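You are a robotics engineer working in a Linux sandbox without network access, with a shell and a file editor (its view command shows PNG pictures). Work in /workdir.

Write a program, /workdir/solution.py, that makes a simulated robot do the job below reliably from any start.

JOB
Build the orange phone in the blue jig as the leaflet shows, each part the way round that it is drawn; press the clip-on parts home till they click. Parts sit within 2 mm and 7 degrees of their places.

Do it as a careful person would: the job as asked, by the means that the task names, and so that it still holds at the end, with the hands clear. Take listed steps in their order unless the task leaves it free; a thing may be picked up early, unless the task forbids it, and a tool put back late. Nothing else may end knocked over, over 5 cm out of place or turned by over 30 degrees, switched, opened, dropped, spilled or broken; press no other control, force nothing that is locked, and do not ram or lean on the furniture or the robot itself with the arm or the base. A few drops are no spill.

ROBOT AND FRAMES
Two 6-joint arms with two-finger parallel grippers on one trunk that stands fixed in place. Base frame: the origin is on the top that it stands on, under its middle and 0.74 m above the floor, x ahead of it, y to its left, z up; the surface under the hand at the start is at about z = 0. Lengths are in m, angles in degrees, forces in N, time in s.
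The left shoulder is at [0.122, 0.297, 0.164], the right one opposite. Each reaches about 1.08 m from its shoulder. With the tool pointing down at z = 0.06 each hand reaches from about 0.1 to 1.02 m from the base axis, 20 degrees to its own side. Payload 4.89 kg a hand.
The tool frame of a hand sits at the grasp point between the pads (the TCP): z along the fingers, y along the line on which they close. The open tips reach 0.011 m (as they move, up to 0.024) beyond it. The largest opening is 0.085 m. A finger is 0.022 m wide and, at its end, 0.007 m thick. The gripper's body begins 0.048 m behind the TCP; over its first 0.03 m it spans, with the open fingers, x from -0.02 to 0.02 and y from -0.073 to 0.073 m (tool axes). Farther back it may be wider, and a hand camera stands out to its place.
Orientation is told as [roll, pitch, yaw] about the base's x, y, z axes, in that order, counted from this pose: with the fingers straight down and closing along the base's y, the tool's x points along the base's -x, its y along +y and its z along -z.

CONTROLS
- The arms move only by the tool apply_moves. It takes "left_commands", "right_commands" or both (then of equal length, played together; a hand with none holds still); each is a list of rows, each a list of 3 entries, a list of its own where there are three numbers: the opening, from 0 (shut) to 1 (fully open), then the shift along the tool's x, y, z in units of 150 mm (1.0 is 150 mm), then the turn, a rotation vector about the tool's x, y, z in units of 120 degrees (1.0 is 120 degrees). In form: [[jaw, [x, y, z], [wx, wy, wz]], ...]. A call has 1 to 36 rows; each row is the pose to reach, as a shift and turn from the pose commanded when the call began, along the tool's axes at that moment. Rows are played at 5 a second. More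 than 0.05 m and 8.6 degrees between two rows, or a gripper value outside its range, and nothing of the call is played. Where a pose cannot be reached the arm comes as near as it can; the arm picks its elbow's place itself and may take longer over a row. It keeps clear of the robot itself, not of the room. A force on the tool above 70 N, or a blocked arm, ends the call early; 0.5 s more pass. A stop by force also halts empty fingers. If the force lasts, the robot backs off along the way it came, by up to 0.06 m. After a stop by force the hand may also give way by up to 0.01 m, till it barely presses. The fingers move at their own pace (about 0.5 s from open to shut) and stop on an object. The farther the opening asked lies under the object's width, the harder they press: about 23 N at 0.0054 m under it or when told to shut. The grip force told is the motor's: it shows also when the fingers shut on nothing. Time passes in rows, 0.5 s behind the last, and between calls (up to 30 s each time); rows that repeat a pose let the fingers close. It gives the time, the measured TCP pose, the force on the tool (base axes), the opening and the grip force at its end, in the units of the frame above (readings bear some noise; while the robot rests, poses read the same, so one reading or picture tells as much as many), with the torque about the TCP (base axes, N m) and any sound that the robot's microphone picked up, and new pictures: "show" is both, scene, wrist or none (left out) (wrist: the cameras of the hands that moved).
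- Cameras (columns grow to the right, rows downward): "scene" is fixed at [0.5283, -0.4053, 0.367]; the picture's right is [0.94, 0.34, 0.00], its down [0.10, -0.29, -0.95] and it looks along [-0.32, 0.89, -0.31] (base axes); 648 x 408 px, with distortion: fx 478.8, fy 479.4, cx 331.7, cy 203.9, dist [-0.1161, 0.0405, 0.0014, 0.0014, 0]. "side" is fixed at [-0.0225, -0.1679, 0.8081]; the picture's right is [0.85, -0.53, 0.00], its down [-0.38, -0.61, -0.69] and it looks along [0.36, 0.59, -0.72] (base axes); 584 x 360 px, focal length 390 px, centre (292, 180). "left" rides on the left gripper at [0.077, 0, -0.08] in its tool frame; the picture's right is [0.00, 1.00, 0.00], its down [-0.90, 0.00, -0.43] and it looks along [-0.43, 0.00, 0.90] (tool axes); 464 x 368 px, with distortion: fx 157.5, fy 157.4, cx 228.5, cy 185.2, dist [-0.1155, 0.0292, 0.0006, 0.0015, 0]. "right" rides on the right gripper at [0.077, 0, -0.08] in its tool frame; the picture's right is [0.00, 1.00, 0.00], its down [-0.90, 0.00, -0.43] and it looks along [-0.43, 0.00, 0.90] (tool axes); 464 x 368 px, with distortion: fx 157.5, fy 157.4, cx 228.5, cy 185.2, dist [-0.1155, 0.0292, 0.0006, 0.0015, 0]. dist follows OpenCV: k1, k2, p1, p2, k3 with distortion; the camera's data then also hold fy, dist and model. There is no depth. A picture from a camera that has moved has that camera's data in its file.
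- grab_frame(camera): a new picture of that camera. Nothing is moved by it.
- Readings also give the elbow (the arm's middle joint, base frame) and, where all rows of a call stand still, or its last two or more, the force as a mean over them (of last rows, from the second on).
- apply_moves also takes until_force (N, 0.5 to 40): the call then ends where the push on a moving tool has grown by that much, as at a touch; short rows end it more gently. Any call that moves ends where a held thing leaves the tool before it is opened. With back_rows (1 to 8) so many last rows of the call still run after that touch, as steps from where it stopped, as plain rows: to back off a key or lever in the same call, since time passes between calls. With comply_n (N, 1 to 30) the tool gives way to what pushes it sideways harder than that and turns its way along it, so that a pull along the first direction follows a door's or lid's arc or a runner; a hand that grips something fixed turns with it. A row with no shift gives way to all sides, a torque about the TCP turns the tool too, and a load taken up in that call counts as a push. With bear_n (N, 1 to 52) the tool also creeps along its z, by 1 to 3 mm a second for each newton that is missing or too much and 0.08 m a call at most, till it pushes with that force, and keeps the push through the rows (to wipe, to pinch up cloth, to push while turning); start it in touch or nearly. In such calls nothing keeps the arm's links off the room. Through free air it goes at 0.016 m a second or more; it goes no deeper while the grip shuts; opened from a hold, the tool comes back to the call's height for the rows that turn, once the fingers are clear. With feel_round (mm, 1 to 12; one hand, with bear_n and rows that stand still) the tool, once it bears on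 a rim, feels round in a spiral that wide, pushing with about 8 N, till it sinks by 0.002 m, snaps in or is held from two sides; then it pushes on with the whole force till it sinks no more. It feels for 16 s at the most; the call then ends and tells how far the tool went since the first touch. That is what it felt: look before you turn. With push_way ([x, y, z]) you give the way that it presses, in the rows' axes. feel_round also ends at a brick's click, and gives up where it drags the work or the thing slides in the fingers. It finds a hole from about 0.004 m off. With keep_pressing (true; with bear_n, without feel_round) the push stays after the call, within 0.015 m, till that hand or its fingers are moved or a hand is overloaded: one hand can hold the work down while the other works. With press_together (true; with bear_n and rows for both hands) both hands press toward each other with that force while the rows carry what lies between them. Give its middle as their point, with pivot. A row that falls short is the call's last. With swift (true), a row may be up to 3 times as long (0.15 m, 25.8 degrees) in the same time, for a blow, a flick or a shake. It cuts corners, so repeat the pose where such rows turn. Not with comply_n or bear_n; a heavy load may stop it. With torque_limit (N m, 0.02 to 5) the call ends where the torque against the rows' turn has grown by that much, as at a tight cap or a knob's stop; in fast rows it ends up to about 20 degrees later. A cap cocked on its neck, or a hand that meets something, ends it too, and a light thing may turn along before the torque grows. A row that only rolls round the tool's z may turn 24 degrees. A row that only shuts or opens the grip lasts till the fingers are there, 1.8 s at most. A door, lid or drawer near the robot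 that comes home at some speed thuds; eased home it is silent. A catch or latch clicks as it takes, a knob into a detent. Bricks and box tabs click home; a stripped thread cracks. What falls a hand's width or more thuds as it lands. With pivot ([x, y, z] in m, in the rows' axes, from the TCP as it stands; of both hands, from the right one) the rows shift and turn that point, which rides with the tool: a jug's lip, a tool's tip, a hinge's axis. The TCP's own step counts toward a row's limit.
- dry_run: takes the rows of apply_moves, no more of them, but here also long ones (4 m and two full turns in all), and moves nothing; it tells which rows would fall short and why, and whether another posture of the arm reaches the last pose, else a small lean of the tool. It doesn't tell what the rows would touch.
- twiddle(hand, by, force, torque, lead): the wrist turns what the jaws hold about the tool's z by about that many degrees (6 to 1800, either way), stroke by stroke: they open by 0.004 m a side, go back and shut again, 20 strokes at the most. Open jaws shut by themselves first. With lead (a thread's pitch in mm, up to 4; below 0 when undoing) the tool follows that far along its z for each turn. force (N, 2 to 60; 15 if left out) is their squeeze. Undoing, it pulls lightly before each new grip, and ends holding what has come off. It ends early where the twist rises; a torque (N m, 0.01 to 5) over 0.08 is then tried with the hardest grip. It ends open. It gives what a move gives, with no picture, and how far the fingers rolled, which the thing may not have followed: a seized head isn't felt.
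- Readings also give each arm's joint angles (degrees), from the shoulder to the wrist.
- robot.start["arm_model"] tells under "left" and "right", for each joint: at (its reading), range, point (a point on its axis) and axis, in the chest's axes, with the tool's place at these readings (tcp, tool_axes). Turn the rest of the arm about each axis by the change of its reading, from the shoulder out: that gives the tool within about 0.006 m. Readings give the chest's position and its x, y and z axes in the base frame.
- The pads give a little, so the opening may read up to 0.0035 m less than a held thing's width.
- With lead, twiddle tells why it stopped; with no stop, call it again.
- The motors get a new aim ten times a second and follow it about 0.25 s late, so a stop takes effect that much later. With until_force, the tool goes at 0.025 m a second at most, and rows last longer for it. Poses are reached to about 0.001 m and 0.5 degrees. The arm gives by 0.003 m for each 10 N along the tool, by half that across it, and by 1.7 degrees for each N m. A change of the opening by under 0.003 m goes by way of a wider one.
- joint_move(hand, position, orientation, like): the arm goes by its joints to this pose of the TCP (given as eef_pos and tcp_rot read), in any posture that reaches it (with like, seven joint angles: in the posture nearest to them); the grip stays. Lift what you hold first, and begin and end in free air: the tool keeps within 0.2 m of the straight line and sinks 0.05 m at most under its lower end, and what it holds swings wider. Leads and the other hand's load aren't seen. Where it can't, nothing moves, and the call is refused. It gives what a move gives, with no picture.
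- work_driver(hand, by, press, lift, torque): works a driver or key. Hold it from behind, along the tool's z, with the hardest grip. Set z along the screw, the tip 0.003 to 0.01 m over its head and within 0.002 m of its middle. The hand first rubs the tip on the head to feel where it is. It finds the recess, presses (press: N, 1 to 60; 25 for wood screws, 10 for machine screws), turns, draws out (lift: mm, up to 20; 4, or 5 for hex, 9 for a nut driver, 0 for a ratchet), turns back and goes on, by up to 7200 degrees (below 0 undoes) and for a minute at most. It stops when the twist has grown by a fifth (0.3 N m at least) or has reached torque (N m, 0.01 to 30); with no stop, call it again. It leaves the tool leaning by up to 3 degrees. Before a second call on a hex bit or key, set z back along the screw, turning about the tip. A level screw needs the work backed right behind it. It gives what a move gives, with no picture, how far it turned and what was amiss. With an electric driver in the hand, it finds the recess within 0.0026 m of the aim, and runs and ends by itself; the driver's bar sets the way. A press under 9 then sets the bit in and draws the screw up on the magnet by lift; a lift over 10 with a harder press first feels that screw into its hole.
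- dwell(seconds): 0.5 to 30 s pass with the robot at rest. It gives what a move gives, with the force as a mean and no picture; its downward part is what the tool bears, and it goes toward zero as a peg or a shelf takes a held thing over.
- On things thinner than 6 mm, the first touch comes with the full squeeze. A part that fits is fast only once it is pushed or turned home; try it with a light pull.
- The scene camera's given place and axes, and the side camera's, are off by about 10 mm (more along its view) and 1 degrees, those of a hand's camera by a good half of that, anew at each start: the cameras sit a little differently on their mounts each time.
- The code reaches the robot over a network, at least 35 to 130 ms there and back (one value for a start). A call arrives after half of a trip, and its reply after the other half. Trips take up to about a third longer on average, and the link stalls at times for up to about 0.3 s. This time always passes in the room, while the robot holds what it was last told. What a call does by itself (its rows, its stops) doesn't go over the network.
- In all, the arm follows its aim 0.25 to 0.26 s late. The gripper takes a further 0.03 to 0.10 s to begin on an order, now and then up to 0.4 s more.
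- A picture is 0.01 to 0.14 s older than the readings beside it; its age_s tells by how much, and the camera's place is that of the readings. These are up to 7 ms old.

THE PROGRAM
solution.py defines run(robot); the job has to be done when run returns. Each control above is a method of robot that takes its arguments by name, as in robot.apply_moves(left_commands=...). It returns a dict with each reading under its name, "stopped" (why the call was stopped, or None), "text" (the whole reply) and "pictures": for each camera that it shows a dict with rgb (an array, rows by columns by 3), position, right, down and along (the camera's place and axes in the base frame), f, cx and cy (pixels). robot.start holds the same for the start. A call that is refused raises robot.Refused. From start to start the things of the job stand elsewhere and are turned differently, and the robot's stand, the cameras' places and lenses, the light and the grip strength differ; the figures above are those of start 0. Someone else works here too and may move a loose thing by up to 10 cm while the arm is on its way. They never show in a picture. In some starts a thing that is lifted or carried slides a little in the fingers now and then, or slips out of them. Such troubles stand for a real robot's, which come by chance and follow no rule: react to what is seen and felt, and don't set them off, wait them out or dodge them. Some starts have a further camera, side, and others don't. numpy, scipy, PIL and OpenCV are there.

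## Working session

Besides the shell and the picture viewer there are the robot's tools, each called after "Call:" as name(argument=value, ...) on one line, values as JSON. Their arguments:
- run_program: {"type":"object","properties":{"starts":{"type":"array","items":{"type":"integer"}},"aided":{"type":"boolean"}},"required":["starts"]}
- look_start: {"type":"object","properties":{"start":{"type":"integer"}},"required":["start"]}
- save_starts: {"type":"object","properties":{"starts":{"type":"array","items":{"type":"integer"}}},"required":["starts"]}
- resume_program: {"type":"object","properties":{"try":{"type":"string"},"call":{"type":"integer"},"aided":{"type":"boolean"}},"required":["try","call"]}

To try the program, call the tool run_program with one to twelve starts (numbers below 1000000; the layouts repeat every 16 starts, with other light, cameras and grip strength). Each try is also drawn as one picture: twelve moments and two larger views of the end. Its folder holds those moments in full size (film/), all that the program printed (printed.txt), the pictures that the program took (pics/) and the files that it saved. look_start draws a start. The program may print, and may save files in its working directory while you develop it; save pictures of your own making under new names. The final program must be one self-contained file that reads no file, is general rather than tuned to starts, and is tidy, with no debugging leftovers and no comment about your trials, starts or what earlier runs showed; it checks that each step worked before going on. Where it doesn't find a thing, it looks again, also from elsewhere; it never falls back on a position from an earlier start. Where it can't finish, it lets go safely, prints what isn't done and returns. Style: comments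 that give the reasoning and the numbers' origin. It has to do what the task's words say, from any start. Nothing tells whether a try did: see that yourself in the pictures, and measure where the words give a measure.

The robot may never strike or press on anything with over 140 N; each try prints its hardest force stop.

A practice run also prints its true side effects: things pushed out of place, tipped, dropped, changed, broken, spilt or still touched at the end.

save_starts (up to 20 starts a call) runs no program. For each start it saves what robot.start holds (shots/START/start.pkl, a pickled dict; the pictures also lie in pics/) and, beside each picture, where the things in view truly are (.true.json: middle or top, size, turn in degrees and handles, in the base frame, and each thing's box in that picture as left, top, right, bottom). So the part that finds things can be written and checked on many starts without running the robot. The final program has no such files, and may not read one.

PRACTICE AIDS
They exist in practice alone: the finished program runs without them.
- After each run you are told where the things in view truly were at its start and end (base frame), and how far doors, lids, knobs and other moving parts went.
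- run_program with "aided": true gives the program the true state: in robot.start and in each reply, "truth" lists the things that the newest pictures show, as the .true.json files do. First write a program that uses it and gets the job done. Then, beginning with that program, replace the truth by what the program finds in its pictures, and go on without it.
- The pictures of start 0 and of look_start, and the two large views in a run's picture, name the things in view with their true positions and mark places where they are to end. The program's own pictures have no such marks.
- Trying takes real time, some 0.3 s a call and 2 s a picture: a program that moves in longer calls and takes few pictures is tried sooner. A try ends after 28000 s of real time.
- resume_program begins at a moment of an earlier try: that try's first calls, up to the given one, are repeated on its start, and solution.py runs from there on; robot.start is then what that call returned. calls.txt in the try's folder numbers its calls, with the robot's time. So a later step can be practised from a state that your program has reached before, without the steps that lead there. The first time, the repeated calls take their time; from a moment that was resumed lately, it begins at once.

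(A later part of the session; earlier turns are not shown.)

```bash
cd /workdir && cat src/00_head.py src/10_view.py src/20_room.py src/30_fit.py
```

```text
"""Builds the orange phone in the blue jig, part by part in the leaflet's order.

The hand cameras find the bench, the jig and each part by drawing its shape and comparing that with
their pictures. Whichever hand has the better reach takes the part, lets it down by feel, looks at it
in its place and presses it home. Lengths are in m and angles in degrees, unless a comment says otherwise.
"""
from itertools import islice

import cv2
import numpy as np
from scipy.fft import irfft2, rfft2
from scipy.spatial.transform import Rotation

MM = 0.001
BOTH = (1, -1)
UP = np.array([0, 0, 1.0])


class Trouble(Exception):
    """A step did not work out; the message says what was seen or felt."""


def wrap(angle, period=360.0):
    """The angle (degrees) brought into -period/2 .. period/2."""
    return (angle + period / 2) % period - period / 2


def turn_z(angle):
    c, s = np.cos(np.radians(angle)), np.sin(np.radians(angle))
    return np.array([[c, -s, 0], [s, c, 0], [0, 0, 1.0]])


def turn_by(vector):
    """Rotation matrix of a rotation vector in degrees."""
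    return cv2.Rodrigues(np.radians(np.asarray(vector, float)))[0]


def turn_of(matrix):
    """Rotation vector in degrees of a rotation matrix."""
    return Rotation.from_matrix(matrix).as_rotvec(degrees=True)


def yaw_of(matrix):
    return np.degrees(np.arctan2(matrix[1, 0], matrix[0, 0]))


def unit(vector):
    return vector / np.linalg.norm(vector, axis=-1, keepdims=True)


class Frame:
    """A rigid placement: origin p (m) and axes R (columns)."""

    def __init__(self, p=(0, 0, 0), R=None):
        self.p = np.array(p, float)
        self.R = np.eye(3) if R is None else np.array(R, float)

    def __matmul__(self, other):
        return Frame(self.p + self.R @ other.p, self.R @ other.R)

    def __call__(self, points):
        return np.asarray(points, float) @ self.R.T + self.p

    def inverse(self):
        return Frame(-self.R.T @ self.p, self.R.T)

    def shifted(self, by):
        return Frame(self.p + by, self.R)

    @property
    def yaw(self):
        return yaw_of(self.R)

    @property
    def tilt(self):
        return np.degrees(np.arccos(min(1.0, abs(self.R[2, 2]))))


# ----------------------------------------------------------------------------------------------
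# Pictures
# ----------------------------------------------------------------------------------------------
BENCH = np.array([85, 120, 92], np.float32)       # all pictures are scaled so that the bench has this colour


def tint(image):
    """Colour without brightness: log of red and of blue over green."""
    logs = np.log(image + 4.0)
    return logs[..., ::2] - logs[..., 1:2]


def balanced(image):
    """The picture without its colour cast and exposure, judged by the green bench that shows in each."""
    pixels = cv2.resize(image, None, fx=0.25, fy=0.25, interpolation=cv2.INTER_AREA).reshape(-1, 3)
    tints = tint(pixels)
    green = (tints[:, 0] < -0.15) & (tints[:, 1] < -0.03) & (pixels[:, 1] > 30)
    return image * BENCH / np.median(pixels[green], 0) if green.sum() > 100 else image


class Mount:
    """Where a camera truly sits, relative to the place that its pictures state."""

    def __init__(self):
        self.error = Frame()
        self.known = False


class View:
    """One picture with its camera. Pictures of a hand's camera also know the tool and its opening."""

    def __init__(self, picture, mount, side=None, opening=0.085):
        self.image = balanced(np.asarray(picture["rgb"], np.float32))
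        self.focal = np.array([picture["f"], picture.get("fy", picture["f"])])
        self.centre = np.array([picture["cx"], picture["cy"]])
        self.distortion = np.array(picture.get("dist", np.zeros(5)), float)
        u, _, vt = np.linalg.svd(np.array([picture["right"], picture["down"], picture["along"]]).T)
        self.stated = Frame(picture["position"], u @ vt)
        self.mount, self.side, self.opening = mount, side, opening
        self.tool = self.stated @ STATED_CAMERA.inverse() if side else None
        self._free = None

    @property
    def camera(self):
        return self.stated @ self.mount.error

    def project(self, points, camera=None):
        """Pixels of points in the base frame; far off the picture for points outside the lens's field."""
        camera = camera or self.camera
        local = (points - camera.p) @ camera.R
        x, y = np.moveaxis(local[..., :2] / np.maximum(local[..., 2:], 1e-4), -1, 0)
        k1, k2, p1, p2, k3 = self.distortion
        r2 = np.minimum(x * x + y * y, 7.0)
        gain = 1 + r2 * (k1 + r2 * (k2 + r2 * k3))
        bent = np.stack([x * gain + 2 * p1 * x * y + p2 * (r2 + 2 * np.minimum(x * x, 7.0)),
                         y * gain + 2 * p2 * x * y + p1 * (r2 + 2 * np.minimum(y * y, 7.0))], -1)
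        return np.clip(bent * self.focal + self.centre, -2000, 2000)

    @property
    def free(self):
        """1 where the picture shows the scene, 0 where the own gripper may hide it."""
        if self._free is None:
            self._free = np.ones(self.image.shape[:2], np.uint8)
            for corners in gripper_boxes(self.opening) if self.side else []:
                outline = cv2.convexHull(self.project(self.tool(corners)).astype(np.float32))
                cv2.fillConvexPoly(self._free, (16 * outline).round().astype(np.int32), 0, shift=4)
            if not self.mount.known:        # the camera may sit 0.01 m off, which is 12 pixels at the fingers
                self._free = cv2.erode(self._free, np.ones((27, 27), np.uint8))
        return self._free

    def plan(self, frame, size, step):
        """The picture as seen square-on to a frame's xy plane, and where it is valid.

        The result is centred on the frame; rows run along its x, columns along its y.
        """
        x, y = np.meshgrid(*[(np.arange(n) - (n - 1) / 2) * step for n in size], indexing="ij")
        pixels = self.project(frame(np.stack([x, y, 0 * x], -1))).astype(np.float32)
        image = cv2.remap(self.image, pixels, None, cv2.INTER_LINEAR, borderMode=cv2.BORDER_REPLICATE)
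        return image, cv2.remap(self.free, pixels, None, cv2.INTER_NEAREST) > 0

    def grain(self, point):
        """The size in m of a pixel on a level surface at this point; large where it is not shown."""
        pixels = self.project(np.asarray(point) + [[0, 0, 0], [MM, 0, 0], [0, MM, 0]])
        column, row = pixels[0].round().astype(int)
        height, width = self.free.shape
        if not (3 <= row < height - 3 and 3 <= column < width - 3 and self.free[row, column]):
            return 1.0
        return MM / np.linalg.svd(pixels[1:] - pixels[0])[1][1]


# The hand camera as the task states it: its place on the tool, and its right, down and along.
STATED_CAMERA = Frame([0.077, 0, -0.08], np.array([[0, 1, 0], [-0.9025, 0, -0.4307], [-0.4307, 0, 0.9025]]).T)


def fingertip(opening):
    """How far the tips reach beyond the TCP: the linkage swings them on an arc (measured by touch)."""
    return np.interp(opening, [0, 0.01, 0.017, 0.026, 0.034, 0.043, 0.051, 0.061, 0.069, 0.085],
                     [0.0238, 0.0243, 0.0241, 0.0237, 0.0231, 0.0221, 0.0208, 0.0186, 0.0163, 0.011])


def gripper_boxes(opening):
    """Corners (tool axes) of convex pieces that cover the fingers, their linkage and the body."""
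    tip, pad = fingertip(opening), opening / 2
    pieces = [[(0.0115, pad, pad + 0.009, tip), (0.0115, pad, pad + 0.011, tip - 0.038)],
              [(0.009, pad + 0.004, pad + 0.016, tip - 0.004), (0.009, pad + 0.004, pad + 0.022, tip - 0.038)],
              [(0.015, pad + 0.001, pad + 0.03, tip - 0.034), (0.02, 0.004, 0.075, -0.06)]]
    boxes = [np.array([[sx * x, sy * y, z] for x, y0, y1, z in piece for y in (y0, y1) for sx in (1, -1)])
             for piece in pieces for sy in (1, -1)]
    return boxes + [np.array([[x, y, z] for x in (-0.02, 0.02) for y in (-0.04, 0.04) for z in (-0.048, -0.08)])]


# ----------------------------------------------------------------------------------------------
# The room: walls and the leaflet, from where the green bench top ends
# ----------------------------------------------------------------------------------------------
def bench_maps(views, frame, size, step):
    """Per cell of the bench plane: in how many views it is green, and in how many it shows at all."""
    green, seen = np.zeros(size, np.float32), np.zeros(size, np.float32)
    for view in views:
        image, valid = view.plan(frame, size, step)
        tints = tint(cv2.GaussianBlur(image, (0, 0), 0.7))
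        likely = valid & (tints[..., 0] < -0.15) & (tints[..., 1] < -0.03)
        if likely.sum() > 200:
            bench = np.median(tints[likely], 0)
            green += valid & (np.linalg.norm(tints - bench, axis=-1) < 0.42 * np.linalg.norm(bench))
            seen += valid
    return green, seen


def bench_end(bench, other):
    """The row of a map at which a wall stands, square to the robot: a long straight border with little
    bench beyond it. Some there may be, since the bench's light tints a wall green in places."""
    border = (bench[:-3] & other[3:]).sum(1)
    beyond = bench.sum() - np.cumsum(bench.sum(1))[:-3]
    return np.argmax(border - beyond / 30)


def survey_room(room, views, doubt):
    """Puts the side wall, the back wall and the leaflet into the room, each grown by doubt (m)."""
    step, size, middle = 0.004, (240, 560), np.array([0.42, 0.15, 0.0])
    green, seen = bench_maps(views, Frame(middle), size, step)
    x, y = [middle[i] + (np.arange(size[i]) - (size[i] - 1) / 2) * step for i in (0, 1)]
    bench = cv2.morphologyEx((green > 0).astype(np.uint8), cv2.MORPH_OPEN, np.ones((3, 3), np.uint8)) > 0
    other = ~bench & (seen > 0)
    side_wall, back_wall = y[bench_end(bench.T, other.T)], x[bench_end(bench, other)]
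    room.put("side wall", Frame([0, side_wall - doubt, 0]), [((0, -1, 0), (0, 0, 0))])
    room.put("back wall", Frame([back_wall - doubt, 0, 0]), [((-1, 0, 0), (0, 0, 0))])

    # The leaflet is an A3 sheet leaning back at 60 degrees on a foot 0.19 m deep. No view shows green
    # within that footprint, and some show green right round it.
    width, depth = 0.42, 0.19
    evidence = np.where(green > 0, 1.0, np.where(seen > 0, -1.0, 0.0)).astype(np.float32)
    u, v = np.meshgrid(np.arange(-12, 48) * step, np.arange(-66, 67) * step, indexing="ij")
    best = (-np.inf,)
    for yaw in np.arange(-10, 10.1, 0.5):
        a, b, _ = np.moveaxis(np.stack([u, v, 0 * u], -1) @ turn_z(yaw), -1, 0)
        outside = np.maximum(-a, abs(b) - width / 2)
        weights = np.where(outside < -0.016, -0.2, np.where(outside < 0.016, np.clip(outside / step, -1, 1), 0))
        scores = cv2.matchTemplate(evidence, (weights * (a < depth - 0.03)).astype(np.float32), cv2.TM_CCORR)
        scores[x[12:][:len(scores)] > back_wall - depth + 0.03] = -np.inf
        scores[x[12:][:len(scores)] < back_wall - depth - 0.12] = -np.inf
        scores[:, y[66:][:scores.shape[1]] > side_wall - width / 2] = -np.inf
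        scores[:, y[66:][:scores.shape[1]] < side_wall - 1.0] = -np.inf
        row, column = np.unravel_index(scores.argmax(), scores.shape)
        if scores[row, column] > best[0]:
            best = (scores[row, column], Frame([x[row + 12], y[column + 66], 0], turn_z(yaw)))
    leaflet = best[1]
    slope = [((-0.866, 0, 0.5), (-doubt, 0, 0)), ((0, 0, 1), (0, 0, 0.26 + doubt))]
    room.put("leaflet", leaflet, slope + [((0, s, 0), (0, s * (width / 2 + doubt), 0)) for s in (1, -1)])
    # Another job's leaflet stands farther right, over 0.5 m on.
    room.put("next leaflet", Frame(leaflet.p - [0.03, 0.65, 0]), slope + [((0, 1, 0), (0, 0, 0))])
    return side_wall, back_wall, leaflet


# ----------------------------------------------------------------------------------------------
# Shapes, and fitting them to pictures
# ----------------------------------------------------------------------------------------------
# Typical colours of top faces in balanced pictures.
PALETTE = dict(
    ground=(0, 0, 0), black=(39, 42, 38), glass=(32, 35, 32), plate=(80, 90, 84), post=(38, 42, 40), grey=(84, 91, 83),
    white=(160, 171, 152), steel=(155, 163, 143), gold=(170, 155, 85), brass=(165, 148, 72), copper=(155, 100, 52),
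    red=(125, 47, 36), orange=(170, 97, 38), rust=(108, 55, 18), yellow=(158, 143, 50), cream=(180, 182, 138),
    green=(48, 116, 77), board=(38, 80, 48), teal=(48, 85, 82), blue=(45, 82, 115), navy=(50, 70, 100),
    azure=(47, 84, 130), purple=(72, 52, 92), slate=(48, 54, 52), lens=(32, 34, 48), ring=(32, 36, 35), leg=(22, 28, 24), hole=(35, 38, 31),
    text=(77, 112, 106))
METALS = ("steel", "brass", "copper", "gold")
GLARE = (170, 180, 158)     # seen from straight above, metal shines up to this white
BRIGHTNESS = (0.6, 1.6)     # a face in shade or with a sheen has this share of its typical brightness
# Brightness, red against green, blue against both. Gloss and shade hardly change hue, so it counts more.
COLOUR_AXES = np.array([[0.33, 0.33, 0.33], [2.5, -2.5, 0], [-1.25, -1.25, 2.5]], np.float32).T


def box(x, y, length, width, corner=0.0):
    """Outline (mm) of a rectangle about x, y with rounded corners."""
    angles = np.radians([q * 90 + a for q in range(4) for a in ((0, 22.5, 45, 67.5, 90) if corner else (45,))])
    signs = np.repeat([[1, 1], [-1, 1], [-1, -1], [1, -1]], len(angles) // 4, 0)
    return [x, y] + signs * [length / 2 - corner, width / 2 - corner] + corner * np.c_[np.cos(angles), np.sin(angles)]


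def disc(x, y, diameter):
    angles = np.radians(np.arange(0, 360, 15))
    return [x, y] + diameter / 2 * np.c_[np.cos(angles), np.sin(angles)]


def solid(outline, bottom, top, colour, foot=None):
    """A convex block between two heights (mm); foot is its outline at the bottom, if that differs."""
    rings = [np.c_[ring, np.full(len(ring), z)] * MM for ring, z in ((outline, top), (outline if foot is None else foot, bottom))]
    return [(*rings, colour)]


def mark(outline, height, colour):
    """A flat print, or a hole, on a face."""
    return solid(outline, height + 0.01, height + 0.01, colour)


class Shape:
    """Blocks in a part's own axes: x along the phone to its bottom end, z up from the part's foot.

    level is the height (mm) of the face that shows most; sag is how far the foot hangs below a pedestal.
    """

    FINE = 3            # samples per cell and axis when drawing
    SIDE_SHADE = 0.6    # upright faces get about this share of a top face's light

    def __init__(self, level, *solids, sag=0.0):
        self.level, self.sag = level * MM, sag * MM
        self.solids = sorted(sum(solids, []), key=lambda s: s[0][0, 2])
        self.colours = ["ground"] + sorted({colour for _, _, colour in self.solids})
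        self.points = np.vstack([ring for top, foot, _ in self.solids for ring in (top, foot)])
        self.reach = np.linalg.norm(self.points[:, :2], axis=1).max()
        self.height = self.points[:, 2].max()
        paint = np.array([PALETTE[colour] for colour in self.colours], np.float32)
        metal = np.isin(self.colours, METALS)[:, None]
        self.paints = [paint]
        if metal.any() and self.reach < 0.013:      # on the larger things metal is a small share
            self.paints.append(np.where(metal, np.minimum(1.3 * paint + 55, GLARE), paint).astype(np.float32))

    def cast(self, points, eye):
        """Where the rays from the eye through these points meet the level."""
        return eye[:2] + (points[:, :2] - eye[:2]) * (eye[2] - self.level) / np.maximum(eye[2] - points[:, 2:], MM)

    def lettered(self, shares):
        """The share of each cell that is not to be compared: text differs by maker, a lens by the lamp in it."""
        return shares @ np.isin(self.colours, ("text", "lens")).astype(np.float32)

    def draw(self, eye, middle, size, step):
        """Each colour's share of each cell of a plan (as View.plan gives it), seen from the eye."""
        canvas = np.zeros(np.multiply(size, self.FINE), np.uint8)
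        origin = (np.array(canvas.shape) - 1) / 2
        for top, foot, colour in self.solids:
            rings = [((self.cast(ring, eye) - middle) * self.FINE / step + origin)[:, ::-1] for ring in (top, foot)]
            # Filling includes the outline's own samples, so it is drawn in by half a sample.
            rings = [((r - 0.5 * np.sign(np.round(r - r.mean(0), 3))) * 16).round().astype(np.int32) for r in rings]
            index = 2 * self.colours.index(colour)
            if foot[0, 2] < top[0, 2]:
                cv2.fillConvexPoly(canvas, cv2.convexHull(np.vstack(rings)), index + 1, shift=4)
            cv2.fillConvexPoly(canvas, rings[0], index, shift=4)
        rows, columns = np.ogrid[:canvas.shape[0], :canvas.shape[1]]
        count = 2 * len(self.colours)
        cells = (rows // self.FINE * size[1] + columns // self.FINE) * count + canvas
        shares = np.bincount(cells.ravel(), minlength=size[0] * size[1] * count).reshape(*size, count)
        shares = shares.astype(np.float32) / self.FINE ** 2
        return shares[..., ::2] + self.SIDE_SHADE * shares[..., 1::2]


def blur(image, sigma):
    return cv2.GaussianBlur(image, (0, 0), sigma).reshape(image.shape)


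class Comparison:
    """A shape drawn at a pose and compared with a view.

    Each colour's value is solved for, and only detail of about the size soft (m) or a pixel is
    compared, so light, colour cast, gloss and soft shadows hardly matter. Gives the normal equations
    (weight, pull) for a small shift and turn of the shape about its origin in the base's axes.
    """

    def __init__(self, view, shape, pose, soft=0.0):
        eye = pose.inverse()(view.camera.p)
        pixel = np.linalg.norm(eye - [0, 0, shape.level]) / view.focal[0]
        smooth = np.hypot(0.6 * pixel, soft)
        sigma = step = np.hypot(0.45 * pixel, smooth)       # the camera's own blur is about 0.45 pixels
        outline = shape.cast(shape.points, eye)
        low, high = outline.min(0) - 5 * sigma, outline.max(0) + 5 * sigma
        middle, size = (low + high) / 2, np.minimum((high - low) / step, 900).astype(int) + 1
        fine = 1 if step < 1.2 * pixel else 3
        image, valid = view.plan(pose @ Frame([*middle, shape.level]), fine * size, step / fine)
        centres = np.s_[fine // 2::fine, fine // 2::fine]
        image, valid = blur(image, fine * smooth / step)[centres].copy(), valid[centres]
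        shares = blur(shape.draw(eye, middle, size, step), 0.96)
        clear = cv2.erode(valid.astype(np.float32), np.ones((3, 3), np.uint8))[..., None]
        clear[shape.lettered(shares) > 0.25] = 0
        valid = (clear[..., 0] > 0) & (blur(shares[..., 0], 1.5) < 0.995)
        self.weight, self.pull, self.explained = np.zeros((6, 6)), np.zeros(6), 0.0
        self.shape, self.shares, self.colours = shape, shares[valid], image[valid] @ COLOUR_AXES
        if valid.sum() < 40:
            return
        means = (shares[valid] ** 3).T @ image[valid] / ((shares[valid] ** 3).sum(0)[:, None] + 1e-9)
        detail, layers = [a - 0.9 * blur(a * clear, 2.5) / (blur(clear, 2.5) + 1e-4) for a in (image, shares)]
        seen, drawn = detail[valid], layers[valid]
        trust = np.ones((len(seen), 1), np.float32)
        for _ in range(2):
            ridge = 0.15 * np.eye(len(means))
            colours = np.linalg.solve(drawn.T @ (drawn * trust) + ridge, drawn.T @ (seen * trust) + ridge @ means)
            miss = seen - drawn @ colours.astype(np.float32)
            energy = np.zeros(size, np.float32)
            energy[valid] = (miss ** 2).sum(1)
            # Glints, neighbours and hard shadows leave large misses; those places count less.
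            scale = 2 * energy[valid].mean() + 3.0
            trust = 1 / (1 + blur(energy, 1.0)[valid][:, None] / scale)
        predicted = layers @ colours.astype(np.float32)
        slopes = [cv2.Sobel(predicted, cv2.CV_32F, dx, 1 - dx, ksize=1)[valid] / (2 * step) for dx in (0, 1)]
        x, y = ((np.argwhere(valid) - (size - 1) / 2) * step + middle).T
        z, one, nil = shape.level + 0 * x, 1 + 0 * x, 0 * x
        rise = np.stack([nil, nil, one, y, -x, nil], 1) / (eye[2] - shape.level)
        motion = [np.stack([one, nil, nil, nil, z, -y], 1) + rise * (x - eye[0])[:, None],
                  np.stack([nil, one, nil, -z, nil, x], 1) + rise * (y - eye[1])[:, None]]
        # Neighbouring cells share their errors, so about ten of them count as one measurement.
        trust = trust[:, 0] / (10 * np.sum(trust * miss ** 2) / trust.sum() + 10)
        for slope, moves in zip(slopes, motion):
            self.pull -= moves.T @ (trust * (slope * miss).sum(1))
            for other_slope, other_moves in zip(slopes, motion):
                self.weight += moves.T @ (other_moves * (trust * (slope * other_slope).sum(1))[:, None])
        axes = np.kron(np.eye(2), pose.R)
        self.weight, self.pull = axes @ self.weight @ axes.T, axes @ self.pull
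        self.explained = 1 - np.sum(miss ** 2) / np.sum((seen - seen.mean(0)) ** 2)

    @property
    def likeness(self):
        """Like explained, but in the shape's usual colours: only the ground's and the brightness are free."""
        if not self.explained:
            return 0.0
        misses = []
        for paint in self.shape.paints:
            terms = np.dstack([self.shares[:, :1, None] * np.eye(3), self.shares @ paint @ COLOUR_AXES])
            amounts = np.linalg.lstsq(terms.reshape(-1, 4), self.colours.ravel(), rcond=None)[0]
            amounts[3] = np.clip(amounts[3], *BRIGHTNESS)
            misses.append(np.sum((terms @ amounts - self.colours) ** 2))
        return 1 - min(misses) / np.sum((self.colours - self.colours.mean(0)) ** 2)


def nudged(pose, change):
    """A pose shifted and turned about its origin by a six-vector (m, radians; base axes)."""
    return Frame(pose.p + change[:3], turn_by(np.degrees(change[3:])) @ pose.R)


def offset(pose, reference):
    return np.r_[pose.p - reference.p, np.radians(turn_of(pose.R @ reference.R.T))]


SOFTS = (1.2 * MM, 0.6 * MM, 0.0)     # blurred pictures pull from farther off, sharp ones tell most


def fit(views, shape, guess, free, softs=SOFTS):
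    """The pose at which the shape agrees best with the views, and the last comparisons.

    free names what may change, in the guess's own axes: x, y, z for shifts and X, Y, Z for turns.
    """
    moves = np.kron(np.eye(2), guess.R)[:, ["xyzXYZ".index(name) for name in free]]
    # A weak pull (5 mm, 10 degrees) toward the guess keeps in place what the pictures do not tell.
    prior = np.diag(1 / np.repeat([5 * MM, np.radians(10)], 3) ** 2)
    pose = guess
    for soft in softs:
        for _ in range(6):
            compared = [Comparison(view, shape, pose, soft) for view in views]
            weight = prior + sum(c.weight for c in compared)
            pull = sum(c.pull for c in compared) - prior @ offset(pose, guess)
            change = moves @ np.linalg.solve(moves.T @ weight @ moves, moves.T @ pull)
            moved = np.linalg.norm(change[:3]) + shape.reach * np.linalg.norm(change[3:])
            pose = nudged(pose, change * min(1.0, (2 * soft + MM) / (moved + 1e-9)))
            if moved < 0.03 * MM + 0.15 * soft:
                break
    return pose, compared


def calibrate(views, shape, pose):
    """Finds a hand camera's mount, and the place and yaw of a shape lying level, from views of it."""
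    mount = views[0].mount
    for soft in np.repeat([6, 3, 1.2, 0.0], 5) * MM:
        weight, pull = np.diag(1 / np.repeat([0.02, 0.05, 0.05], 3) ** 2), np.zeros(9)
        for view in views:
            # To a picture, moving the camera is the same as moving the shape the other way.
            camera, moves = view.camera, np.zeros((6, 9))
            moves[:3, :3] = moves[3:, 3:6] = -camera.R
            moves[:3, 3:6] = -np.cross(camera.R.T, pose.p - camera.p).T
            moves[0, 6] = moves[1, 7] = moves[5, 8] = 1
            compared = Comparison(view, shape, pose, soft)
            weight += moves.T @ compared.weight @ moves
            pull += moves.T @ compared.pull
        change = np.linalg.solve(weight, pull)
        mount.error = mount.error @ nudged(Frame(), change[:6])
        pose = nudged(pose, np.r_[change[6:8], 0, 0, 0, change[8]])
    return pose, [Comparison(view, shape, pose).explained for view in views]
```

```bash
cd /workdir && cat src/35_parts.py src/38_search.py src/60_grips.py
```

```text
# ----------------------------------------------------------------------------------------------
# The jig and the parts. All sizes are in mm, measured in close pictures of the hand cameras.
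# ----------------------------------------------------------------------------------------------
CORNERS = [(i, j) for i in BOTH for j in BOTH]


def rim(outline, bottom, top, colour="black", closed=True):
    """The thin walls round a pocket. They lean outward, so they funnel a part in."""
    walls = []
    for a, b in zip(outline[:None if closed else -1], np.roll(outline, -1, 0)):
        out = unit(np.array([b[1] - a[1], a[0] - b[0]]))
        foot = np.array([a, b, b + 0.7 * out, a + 0.7 * out])
        walls += solid(foot + 0.45 * out, bottom, top, colour, foot)
    return walls


def block(length, width, height, colour, *details):
    return Shape(height, solid(box(0, 0, length, width), 0, height, colour), *details)


def bracket(length, *details):
    """A thin plate on two legs."""
    legs = [solid(box(0, s * 27.5, length - 2, 1), 0, 8, "leg") for s in BOTH]
    return Shape(8.8, *legs, solid(box(0, 0, length, 56.7), 8, 8.8, "black"), *details)


JIG_PAD = 15.8
JIG = Shape(
    7.9, solid(box(0, 0, 198, 111, 6), 0, 7.9, "blue"), mark(np.array([[-82, 10], [-96.3, 0], [-82, -10]]), 7.9, "red"),
    solid(box(0, 0, 133, 49), 7.9, JIG_PAD, "black"), mark(box(0, -46, 108, 8), 7.9, "text"),
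    *[solid(disc(91 * i, 47 * j, 6.3), 7.9, 9, "steel") + solid(box(60.5 * i, 33.5 * j, 18, 4), 7.9, 20.7, "white")
      + solid(box(71.5 * i, 22.2 * j, 4, 18), 7.9, 20.7, "white") for i, j in CORNERS])

PLATE, POSTS, BOARD = 3.3, 5.0, 6.2         # heights of the frame's floor, its posts and the boards' faces
FRAME = Shape(
    PLATE, solid(box(0, 0, 138, 62, 5), 0, 1.6, "glass"), solid(box(0, 0, 133.7, 57.8, 4), 1.6, PLATE, "plate"),
    mark(np.array([[-32.5, -2], [-39.7, -7], [-32.5, -12]]), PLATE, "red"),
    *[rim(outline, PLATE, 5.3) for outline in (box(-57.5, -17, 13.6, 9.6), box(-58.5, 0, 9.6, 13.6), box(-58.5, 17, 10.6, 10.6),
                                               box(54, 16.5, 17.6, 17.6), disc(54, -19.5, 11.6))],
    *[rim(([17, 0] + [i, j] * np.array([[24.3, 17.3], [24.3, 26.3], [15.3, 26.3]]))[::i * j], PLATE, 5.3, closed=False)
      for i, j in CORNERS],
    *[solid(disc(x, y, 4.6), PLATE, POSTS, "post") for x, y in ((-45, 21), (-29.5, 0), (-14, -21), (48, 3), (60, 3))],
    *[solid(disc(x, y, 4.6), PLATE, POSTS, "gold") + solid(disc(x, y, 0.8), POSTS, 7.5, "gold", disc(x, y, 2))
      for x, y in ((-45, -21), (-14, 21), (48, -8), (60, -8))])

MAIN_BOARD = block(
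    38.6, 52.8, 1.2, "board", *[mark(disc(15.3 * s, 20.7 * s, 2.7), 1.2, "hole") for s in BOTH],
    rim(box(-10.5, 16.5, 14.4, 14.4), 1.2, 3), rim(box(-10.5, 0, 11.4, 11.4), 1.2, 3),
    rim(box(8.5, -9.5, 14.2, 8.2), 1.2, 3, "steel"), solid(box(14.5, -21, 4, 8), 1.2, 2.5, "white"),
    *[mark(outline, 1.2, "gold") for outline in (box(-10.5, 16.5, 9, 3), box(-10.5, 0, 6, 3), box(8, 6.5, 18, 18),
                                                 box(-7.5, -16, 10, 12), *[box(x, -9.5, 1.2, 5) for x in (4.5, 8.5, 12.5)])],
    solid(box(8, 6.5, 16, 16), 1.2, 3, "black"), solid(box(-7.5, -16, 8, 10), 1.2, 3, "black"))

PORT_BOARD = block(
    19.8, 17.6, 1.2, "navy", *[mark(disc(6 * s, -5, 2.8), 1.2, "hole") for s in BOTH],
    solid(box(-5.5, 3.1, 4, 8), 1.2, 2.5, "white"), solid(box(6.3, 3.1, 7.1, 8.6), 1.2, 4.3, "steel"))

LINK_STRIP = Shape(
    1.7, solid(np.array([[-10, -14.1], [10, 7.1], [10, 14.1], [-10, -7.1]]), 1, 1.7, "orange"),
    *[solid(box(20 * s, 10.6 * s, 20.3, 7), 1, 1.7, "orange") + solid(box(31.75 * s, 10.6 * s, 6, 9), 0, 2.2, "black")
      + mark(box(31.75 * s, 10.6 * s, 5, 7.4), 2.2, "steel") for s in BOTH], sag=1)

BACK_COVER = Shape(
    13.5, solid(box(0, 0, 138, 62, 5), 0, 13.5, "orange"), rim(box(-40, 8.25, 15.3, 33.4), 13.5, 14.9, "rust"),
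    *[mark(disc(x, y, diameter), 13.5, "hole") for x, y, diameter in ((-40, 16.5, 9.8), (-40, 0, 8.6), (-20.5, 0, 13.8))],
    mark(box(24, 0, 44, 12), 13.5, "text"))


class Part:
    """A part and its place in the phone.

    place: x, y and the foot's height in the frame's axes. symmetry: the turn (degrees) after which it
    looks the same, 0 if round. sides: length, width and top of the faces that the pads can hold.
    presses: the spots (x, y, height) on which it is pressed home. clips: whether it clicks in.
    """

    def __init__(self, name, shape, place, symmetry, sides, presses=None, clips=False):
        self.name, self.shape, self.symmetry, self.clips = name, shape, symmetry, clips
        self.place = Frame(np.array(place) * MM)
        self.sides = np.array(sides) * MM
        self.thin = self.sides[2] < 3 * MM      # the fingertips have to reach below its foot
        self.long = shape.reach > 0.02
        self.presses = np.array(presses) * MM if presses else np.array([[0, 0, shape.height]])


def shield(length, width, colour, hole_x, hole_y):
    return block(length, width, 3.9, colour, *[mark(disc(hole_x * i, hole_y * j, 1.15), 3.9, "black") for i, j in CORNERS])


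# In the leaflet's order. Within a step, each part comes while the fingers still have room beside it.
PARTS = [
    Part("phone frame", FRAME, (0, 0, 0), 360, (138, 62, 1.6), [(10, 0, PLATE)]),
    Part("headphone jack", block(12.6, 8.6, 5, "red", *[mark(box(0, 2 * s, 9, 1.1), 5, "gold") for s in BOTH]),
         (-57.5, -17, PLATE), 180, (12.6, 8.6, 5)),
    Part("earpiece", block(8.6, 12.6, 5, "white", mark(box(0, 0, 4, 9, 1.7), 5, "grey")),
         (-58.5, 0, PLATE), 180, (8.6, 12.6, 5)),
    Part("selfie camera", block(9.6, 9.6, 4.7, "purple", solid(disc(0, 0, 6.5), 4.7, 4.9, "black")),
         (-58.5, 17, PLATE), 90, (9.6, 9.6, 4.7)),
    Part("vibration motor", Shape(4, solid(disc(0, 0, 10.6), 0, 4, "steel"), mark(disc(0, 0, 8.4), 4, "azure")),
         (54, -19.5, PLATE + 0.5), 0, (10.6, 10.6, 4)),
    Part("loudspeaker", block(16.6, 16.6, 5, "black", mark(disc(0, 0, 13), 5, "grey")),
         (54, 16.5, PLATE), 90, (16.6, 16.6, 5)),
    Part("main board", MAIN_BOARD, (-29.5, 0, POSTS), 360, (38.6, 52.8, 1.1), [(4, 0, 3)]),
    Part("port board", PORT_BOARD, (54, -3, POSTS), 360, (19.8, 99, 1.2), [(5, 3, 4.3)]),
    Part("wide camera", block(10.6, 10.6, 4.3, "brass", solid(disc(0, 0, 7.7), 4.3, 5.8, "black")),
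         (-40, 0, BOARD), 90, (10.6, 10.6, 4.2), clips=True),
    Part("main camera", block(13.6, 13.6, 4.2, "black", solid(disc(0, 0, 9.4), 4.2, 5.7, "ring"), mark(disc(0, 0, 5.5), 5.7, "lens")),
         (-40, 16.5, BOARD), 90, (13.6, 13.6, 4.2), clips=True),
    Part("square shield", shield(17.7, 17.7, "steel", 4.5, 4.5), (-21.5, 6.5, BOARD), 90, (17.7, 17.7, 3.9), clips=True),
    Part("card reader", block(13.8, 7.9, 3.8, "yellow", mark(box(0, 0, 9, 4.9), 3.8, "steel")),
         (-21, -9.5, BOARD), 180, (13.8, 7.9, 3.8), clips=True),
    Part("copper shield", shield(9.8, 11.8, "copper", 2.5, 3), (-37, -16, BOARD), 180, (9.8, 11.8, 3.9), clips=True),
    Part("battery", block(47.4, 51.6, 5.3, "teal", mark(box(-19.6, 0, 7.1, 50.6), 5.3, "cream"),
                          mark(box(4, -1, 33.5, 41), 5.3, "text")),
         (17, 0, PLATE), 360, (47.4, 51.6, 5.3)),
    Part("link strip", LINK_STRIP, (16.75, -10.5, 7.6), 180, (69.5, 99, 2), [(31.75 * s, 10.6 * s, 2.2) for s in BOTH],
         clips=True),
    Part("large bracket", bracket(38.7, mark(disc(-10.5, 16.5, 11.8), 8.8, "hole"), mark(disc(-10.5, 0, 10), 8.8, "hole"),
                                  mark(box(8, 21, 12, 3), 8.8, "gold"), mark(box(8, -19, 12, 8), 8.8, "gold"),
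                                  rim(disc(8.9, 0, 12.5), 8.8, 10.3, "ring")),
         (-29.5, 0, PLATE), 360, (38.7, 56.7, 8.8), [(4, 0, 10.3)], clips=True),
    Part("small bracket", bracket(18.8, *[mark(box(0, 18 * s, 12, 6), 8.8, "gold") for s in BOTH]),
         (54, 0, PLATE), 180, (18.8, 56.7, 8.8), clips=True),
    Part("fingerprint reader", Shape(3.9, solid(disc(0, 0, 11.7), 0, 3.9, "green"), mark(disc(0, 0, 11.7), 3.9, "steel"),
                                     mark(disc(0, 0, 9.4), 3.91, "green")),
         (-20.6, 0, PLATE + 8.8), 0, (11.7, 11.7, 3.9)),
    Part("back cover", BACK_COVER, (0, 0, 2.5), 360, (138, 62, 13.5), [(0, 0, 13.5)], clips=True),
    Part("camera cover", Shape(3.9, solid(box(0, 0, 14.7, 32.6, 2), 0, 3.9, "slate"),
                               *[mark(disc(0, 8.2 * s, 8.6), 3.9, "ring") + mark(disc(0, 8.2 * s, 5.5), 3.91, "lens") for s in BOTH]),
         (-40, 8.25, 16), 180, (14.7, 32.6, 3.9), clips=True),
]


def assembly(parts):
    """The shape of these parts in their places."""
    solids = [(part.place(top), part.place(foot), colour) for part in parts for top, foot, colour in part.shape.solids]
    return Shape(POSTS, solids)


# ----------------------------------------------------------------------------------------------
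# Searching pictures for a shape
# ----------------------------------------------------------------------------------------------
SEARCH_LEVEL = 0.012        # about the middle between the tops of parts on the bench and on pedestals
TRAY = np.array([133, 144, 127], np.float32)
GRAIN = 10                  # the variance that the pictures' grain leaves in a cell


def templates(shape, paints, symmetry, step, pixel):
    """For each yaw: the shape's colours from straight above, the ground's share, and a window round it."""
    half = int(shape.reach / step) + 4
    shares = shape.draw(np.array([0, 0, 1.0]), np.zeros(2), (2 * half + 1,) * 2, step)
    # From one yaw to the next the far corner moves by about two cells.
    yaws = np.linspace(0, symmetry, max(1, round(np.radians(symmetry) * shape.reach / step / 2)), endpoint=False)
    for paint in paints:
        layers = blur(np.dstack([shares @ paint @ COLOUR_AXES, 1 - shares[..., 0], shape.lettered(shares)]), 0.8)
        layers[..., 1:3] = blur(layers[..., 1:3], 0.7 * pixel / step)     # the cameras smear hue more than brightness
        for yaw in yaws:
            turned = cv2.warpAffine(layers, cv2.getRotationMatrix2D((half, half), yaw, 1), layers.shape[:2])
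            cover, text = turned[..., 3], turned[..., 4]
            shade = 1 - 0.4 * blur(cover, 0.004 / step)     # a soft shadow lies round each thing
            yield yaw, turned[..., :3].transpose(2, 0, 1), (1 - cover) * shade, np.minimum(1, 3 * blur(cover, 1.5)) - 0.9 * text


def strangeness(ground):
    """Squared distance of colours (first axis) from those of bench, tray or both, in light or shade."""
    usual = np.array([BENCH, TRAY]) @ COLOUR_AXES
    amounts = np.tensordot(np.linalg.pinv(usual.T), ground, 1)
    light = amounts.sum(0)
    tray = np.clip(amounts[1] / np.maximum(light, 0.1), -0.2, 1.1)
    return ((ground - np.clip(light, 0.55, 1.5) * np.tensordot(usual.T, [1 - tray, tray], 1)) ** 2).sum(0)


def search(view, shape, symmetry, near=None, count=2, any_ground=False):
    """The places in a view that look most like the shape lying face up: (score, point, yaw) each.

    The score is the share of the contrast in the window that the shape explains, given the best ground
    colour and brightness. The points lie at SEARCH_LEVEL.
    """
    eye = view.camera.p
    height = eye[2] - SEARCH_LEVEL
    step = max(0.9 * height / view.focal[0], np.ptp(shape.points[:, :2], axis=0).min() / (10 if near is None else 16))
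    # The search goes out to 45 degrees from the vertical, or 0.025 m round a given point.
    size = cv2.getOptimalDFTSize(2 * int(((height if near is None else 0.025) + shape.reach) / step) + 9)
    centre = Frame([*(eye if near is None else near)[:2], SEARCH_LEVEL])
    fine = 1 if step < 1.5 * height / view.focal[0] else 3
    image, valid = view.plan(centre, (fine * size,) * 2, step / fine)
    image = blur(cv2.resize(image, (size, size), interpolation=cv2.INTER_AREA), 0.5) @ COLOUR_AXES
    valid = cv2.resize(valid.astype(np.float32), (size, size), interpolation=cv2.INTER_AREA)
    image, power, valid = [rfft2(layers) for layers in (image.transpose(2, 0, 1), (image ** 2).sum(-1), valid)]

    def summed(spectrum):
        """For each place of the template's corner, the sum over the template."""
        return irfft2(spectrum, (size, size))[..., :size - len(window) + 1, :size - len(window) + 1]

    best = best_yaw = 0
    paints = shape.paints[:1] if near is None else shape.paints
    for yaw, paint, ground, window in templates(shape, paints, symmetry, step, height / view.focal[0]):
        area, bare = window.sum(), np.sum(ground ** 2 * window)
        overlap = np.tensordot(paint, ground * window, 2)[:, None, None] / bare
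        paint = paint - ground * overlap
        kernels = rfft2(np.array([*paint * window, ground * window / bare, window]), (size, size)).conj()
        along, round_it = summed((image * kernels[:3]).sum(0)), summed(image * kernels[3])
        norm, total = np.sum(paint ** 2 * window), summed(power * kernels[4])
        gain = np.clip(along / norm, *BRIGHTNESS)
        miss = total - bare * (round_it ** 2).sum(0) - 2 * gain * along + gain ** 2 * norm
        miss += 0 if any_ground else bare * strangeness(round_it - gain * overlap)
        contrast = total - (summed(image * kernels[4]) ** 2).sum(0) / area
        score = 1 - (miss + GRAIN * area) / (contrast + GRAIN * area)
        score[summed(valid * kernels[4]) < 0.9 * area] = 0
        best, best_yaw = np.maximum(best, score), np.where(score > best, yaw, best_yaw)
    found = []
    for _ in range(count):
        cell = np.unravel_index(best.argmax(), best.shape)
        if best[cell] > 0:
            found.append((best[cell], centre([*(np.array(cell) - (len(best) - 1) / 2) * step, 0]), best_yaw[cell]))
        cv2.circle(best, (int(cell[1]), int(cell[0])), len(window) // 2, 0, -1)
    return found




# ----------------------------------------------------------------------------------------------
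# Where the fingers can go
# ----------------------------------------------------------------------------------------------
FINGER_HALF_WIDTH, FINGER_THICKNESS = 0.011, 0.007
PLAY, RELEASE = 0.004, 0.0015       # between each open pad and the part: in the open, and among other parts
# Leaning about the closing line keeps the wrist off the bases, the mast and the walls.
LEANS = (0, 12, -12, 22, -22, 32, -32, 42, -42)
# With under 2 mm of a side between them, the tips ride over its top; from 3.6 mm on they hold well.
DEPTHS = np.array([2.4, 2.8, 3.6, 6]) * MM
SKIM = 0.6 * MM                     # the tips stay this far over what a part lies on


def nip_frame(point, closing, lean, opening):
    """The tool that closes along this direction (degrees), with the fingertips' lowest edge at the point.

    Upright, that is the middle of their ends; leaned, it is their lower corner.
    """
    return tool_frame(point, closing - 90, (0, lean, 0)) @ Frame([FINGER_HALF_WIDTH * np.sign(lean), 0, -fingertip(opening)])


def finger_points(opening, play):
    """Points (tool axes) on the ends and narrow faces of the fingers, which may open by play a side.

    The fingers are taken 0.8 mm larger all round, since the arm stops about that far from its aim.
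    """
    edge, thickness = FINGER_HALF_WIDTH + 0.8 * MM, FINGER_THICKNESS + 0.8 * MM + play
    x, back = np.array([(x, 0) for x in np.linspace(-edge, edge, 33)] + [(s * edge, z * MM) for s in BOTH for z in range(1, 12)]).T
    across = opening / 2 + np.linspace(0, thickness, 14)
    return np.stack(np.broadcast_arrays(x, np.r_[across, -across][:, None], fingertip(opening) - back), -1).reshape(-1, 3)


class Relief:
    """Heights of the jig and of what is built in it, in the frame's axes."""

    STEP, SIZE = 0.25 * MM, np.array([900, 560])

    def __init__(self, parts):
        self.heights = np.full(self.SIZE, -JIG_PAD * MM, np.float32)
        # The fingers may land on the frame and the boards. A finger beside another part could wedge there
        # and lift the whole board out, so those count 0.8 mm higher.
        placed = [(JIG, Frame([0, 0, -JIG_PAD * MM]))]
        placed += [(part.shape, part.place.shifted((0 if part.thin else 0.8 * MM) * UP)) for part in parts]
        for top in sorted((pose(top) for shape, pose in placed for top, _, _ in shape.solids), key=lambda ring: ring[0, 2]):
            cv2.fillConvexPoly(self.heights, self.cells(top)[:, ::-1], float(top[0, 2]))

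    def cells(self, points):
        return np.clip(points[:, :2] / self.STEP + self.SIZE / 2, 0, self.SIZE - 1).round().astype(np.int32)

    def headroom(self, points):
        return np.min(points[:, 2] - self.heights[tuple(self.cells(points).T)])


class Grip:
    """A way to hold a part.

    tool: the tool in the part's axes. under: how far the tips reach below the part's foot. short: how
    far above its seat the part still is when the fingers meet walls or neighbours.
    """

    def __init__(self, part, relief, closing, lean, along, depth):
        self.width, self.closing, self.lean, self.depth = part.sides[closing // 90 % 2], closing, lean, depth
        self.kind = (closing, lean, round(along / 0.011))
        # Along the tool's x: the finger's middle, or its low corner 2.5 mm past the part's middle.
        point = turn_z(closing + 90) @ [along - 2.5 * MM * np.sign(lean), 0, part.sides[2] - depth]
        self.tool = nip_frame(point, closing, lean, self.width)
        self.points = self.tool(finger_points(self.width, RELEASE))
        self.under = depth - part.sides[2]
        self.short = max(0.0, -relief.headroom(part.place(self.points)))
        self.weakness = (0.04 * abs(along) - min(depth, DEPTHS[2]) - 0.15 * depth) / MM + 0.04 * abs(lean) + 0.4 * bool(lean)


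def all_grips(part, relief):
    """The grips to choose from, each with its cost for setting the part in."""
    found, depths = [], {*DEPTHS, np.clip(part.sides[2] - SKIM, DEPTHS[0], DEPTHS[-1])}
    for closing in (0, 90, 180, 270):
        if part.sides[closing // 90 % 2] < FULL_OPENING - 2 * PLAY:
            # The strip's two plugs lie at opposite ends of the pads, so it can only be held square.
            square = part.shape is LINK_STRIP
            for lean in LEANS[:1] if square else LEANS:
                # The pads have to cover a small part's middle; the frame and the cover can be held off it.
                shifts = [0] if square else [0, 1.5, -1.5] if lean else [*range(-10, 11)]
                shifts += [-50, -39, -31, -20, 20, 31, 39, 50] if part.shape.reach > 0.06 else []
                found += [Grip(part, relief, closing, lean, along * MM, depth) for along in shifts for depth in depths]
    # Let go within the 2 mm of a pocket's walls, a part is guided to its seat; from higher up it tumbles.
    guided = max(2 * MM, min(grip.short for grip in found) + 1.5 * MM)
    for grip in found:
        grip.cost = grip.weakness + (0.6 * grip.short + 3 * max(0, grip.short - guided)) / MM
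    return found


def press_tools(part, spot, relief):
    """Tool frames (phone's axes) that put the shut fingertips on a spot of the seated part, clear of
    its neighbours, with a cost each."""
    points, found = finger_points(0.0, 0.0), []
    for closing in (0, 90, 180, 270):
        for lean in LEANS[:-2]:
            options = []
            for x in (0,) if lean else (0, 3, -3, 6, -6, 9, -9):
                for y in (0, 2, -2, 4, -4):
                    tool = part.place @ nip_frame(spot + turn_z(closing + 90) @ [x * MM, y * MM, 0], closing, lean, 0.0)
                    short = max(0.0, -relief.headroom(tool(points)))
                    options.append((3 * short / MM + 0.05 * np.hypot(x, 2 * y) + 0.02 * abs(lean) + 0.3 * bool(lean), tool))
            found.append(min(options, key=lambda option: option[0]))
    return found
```

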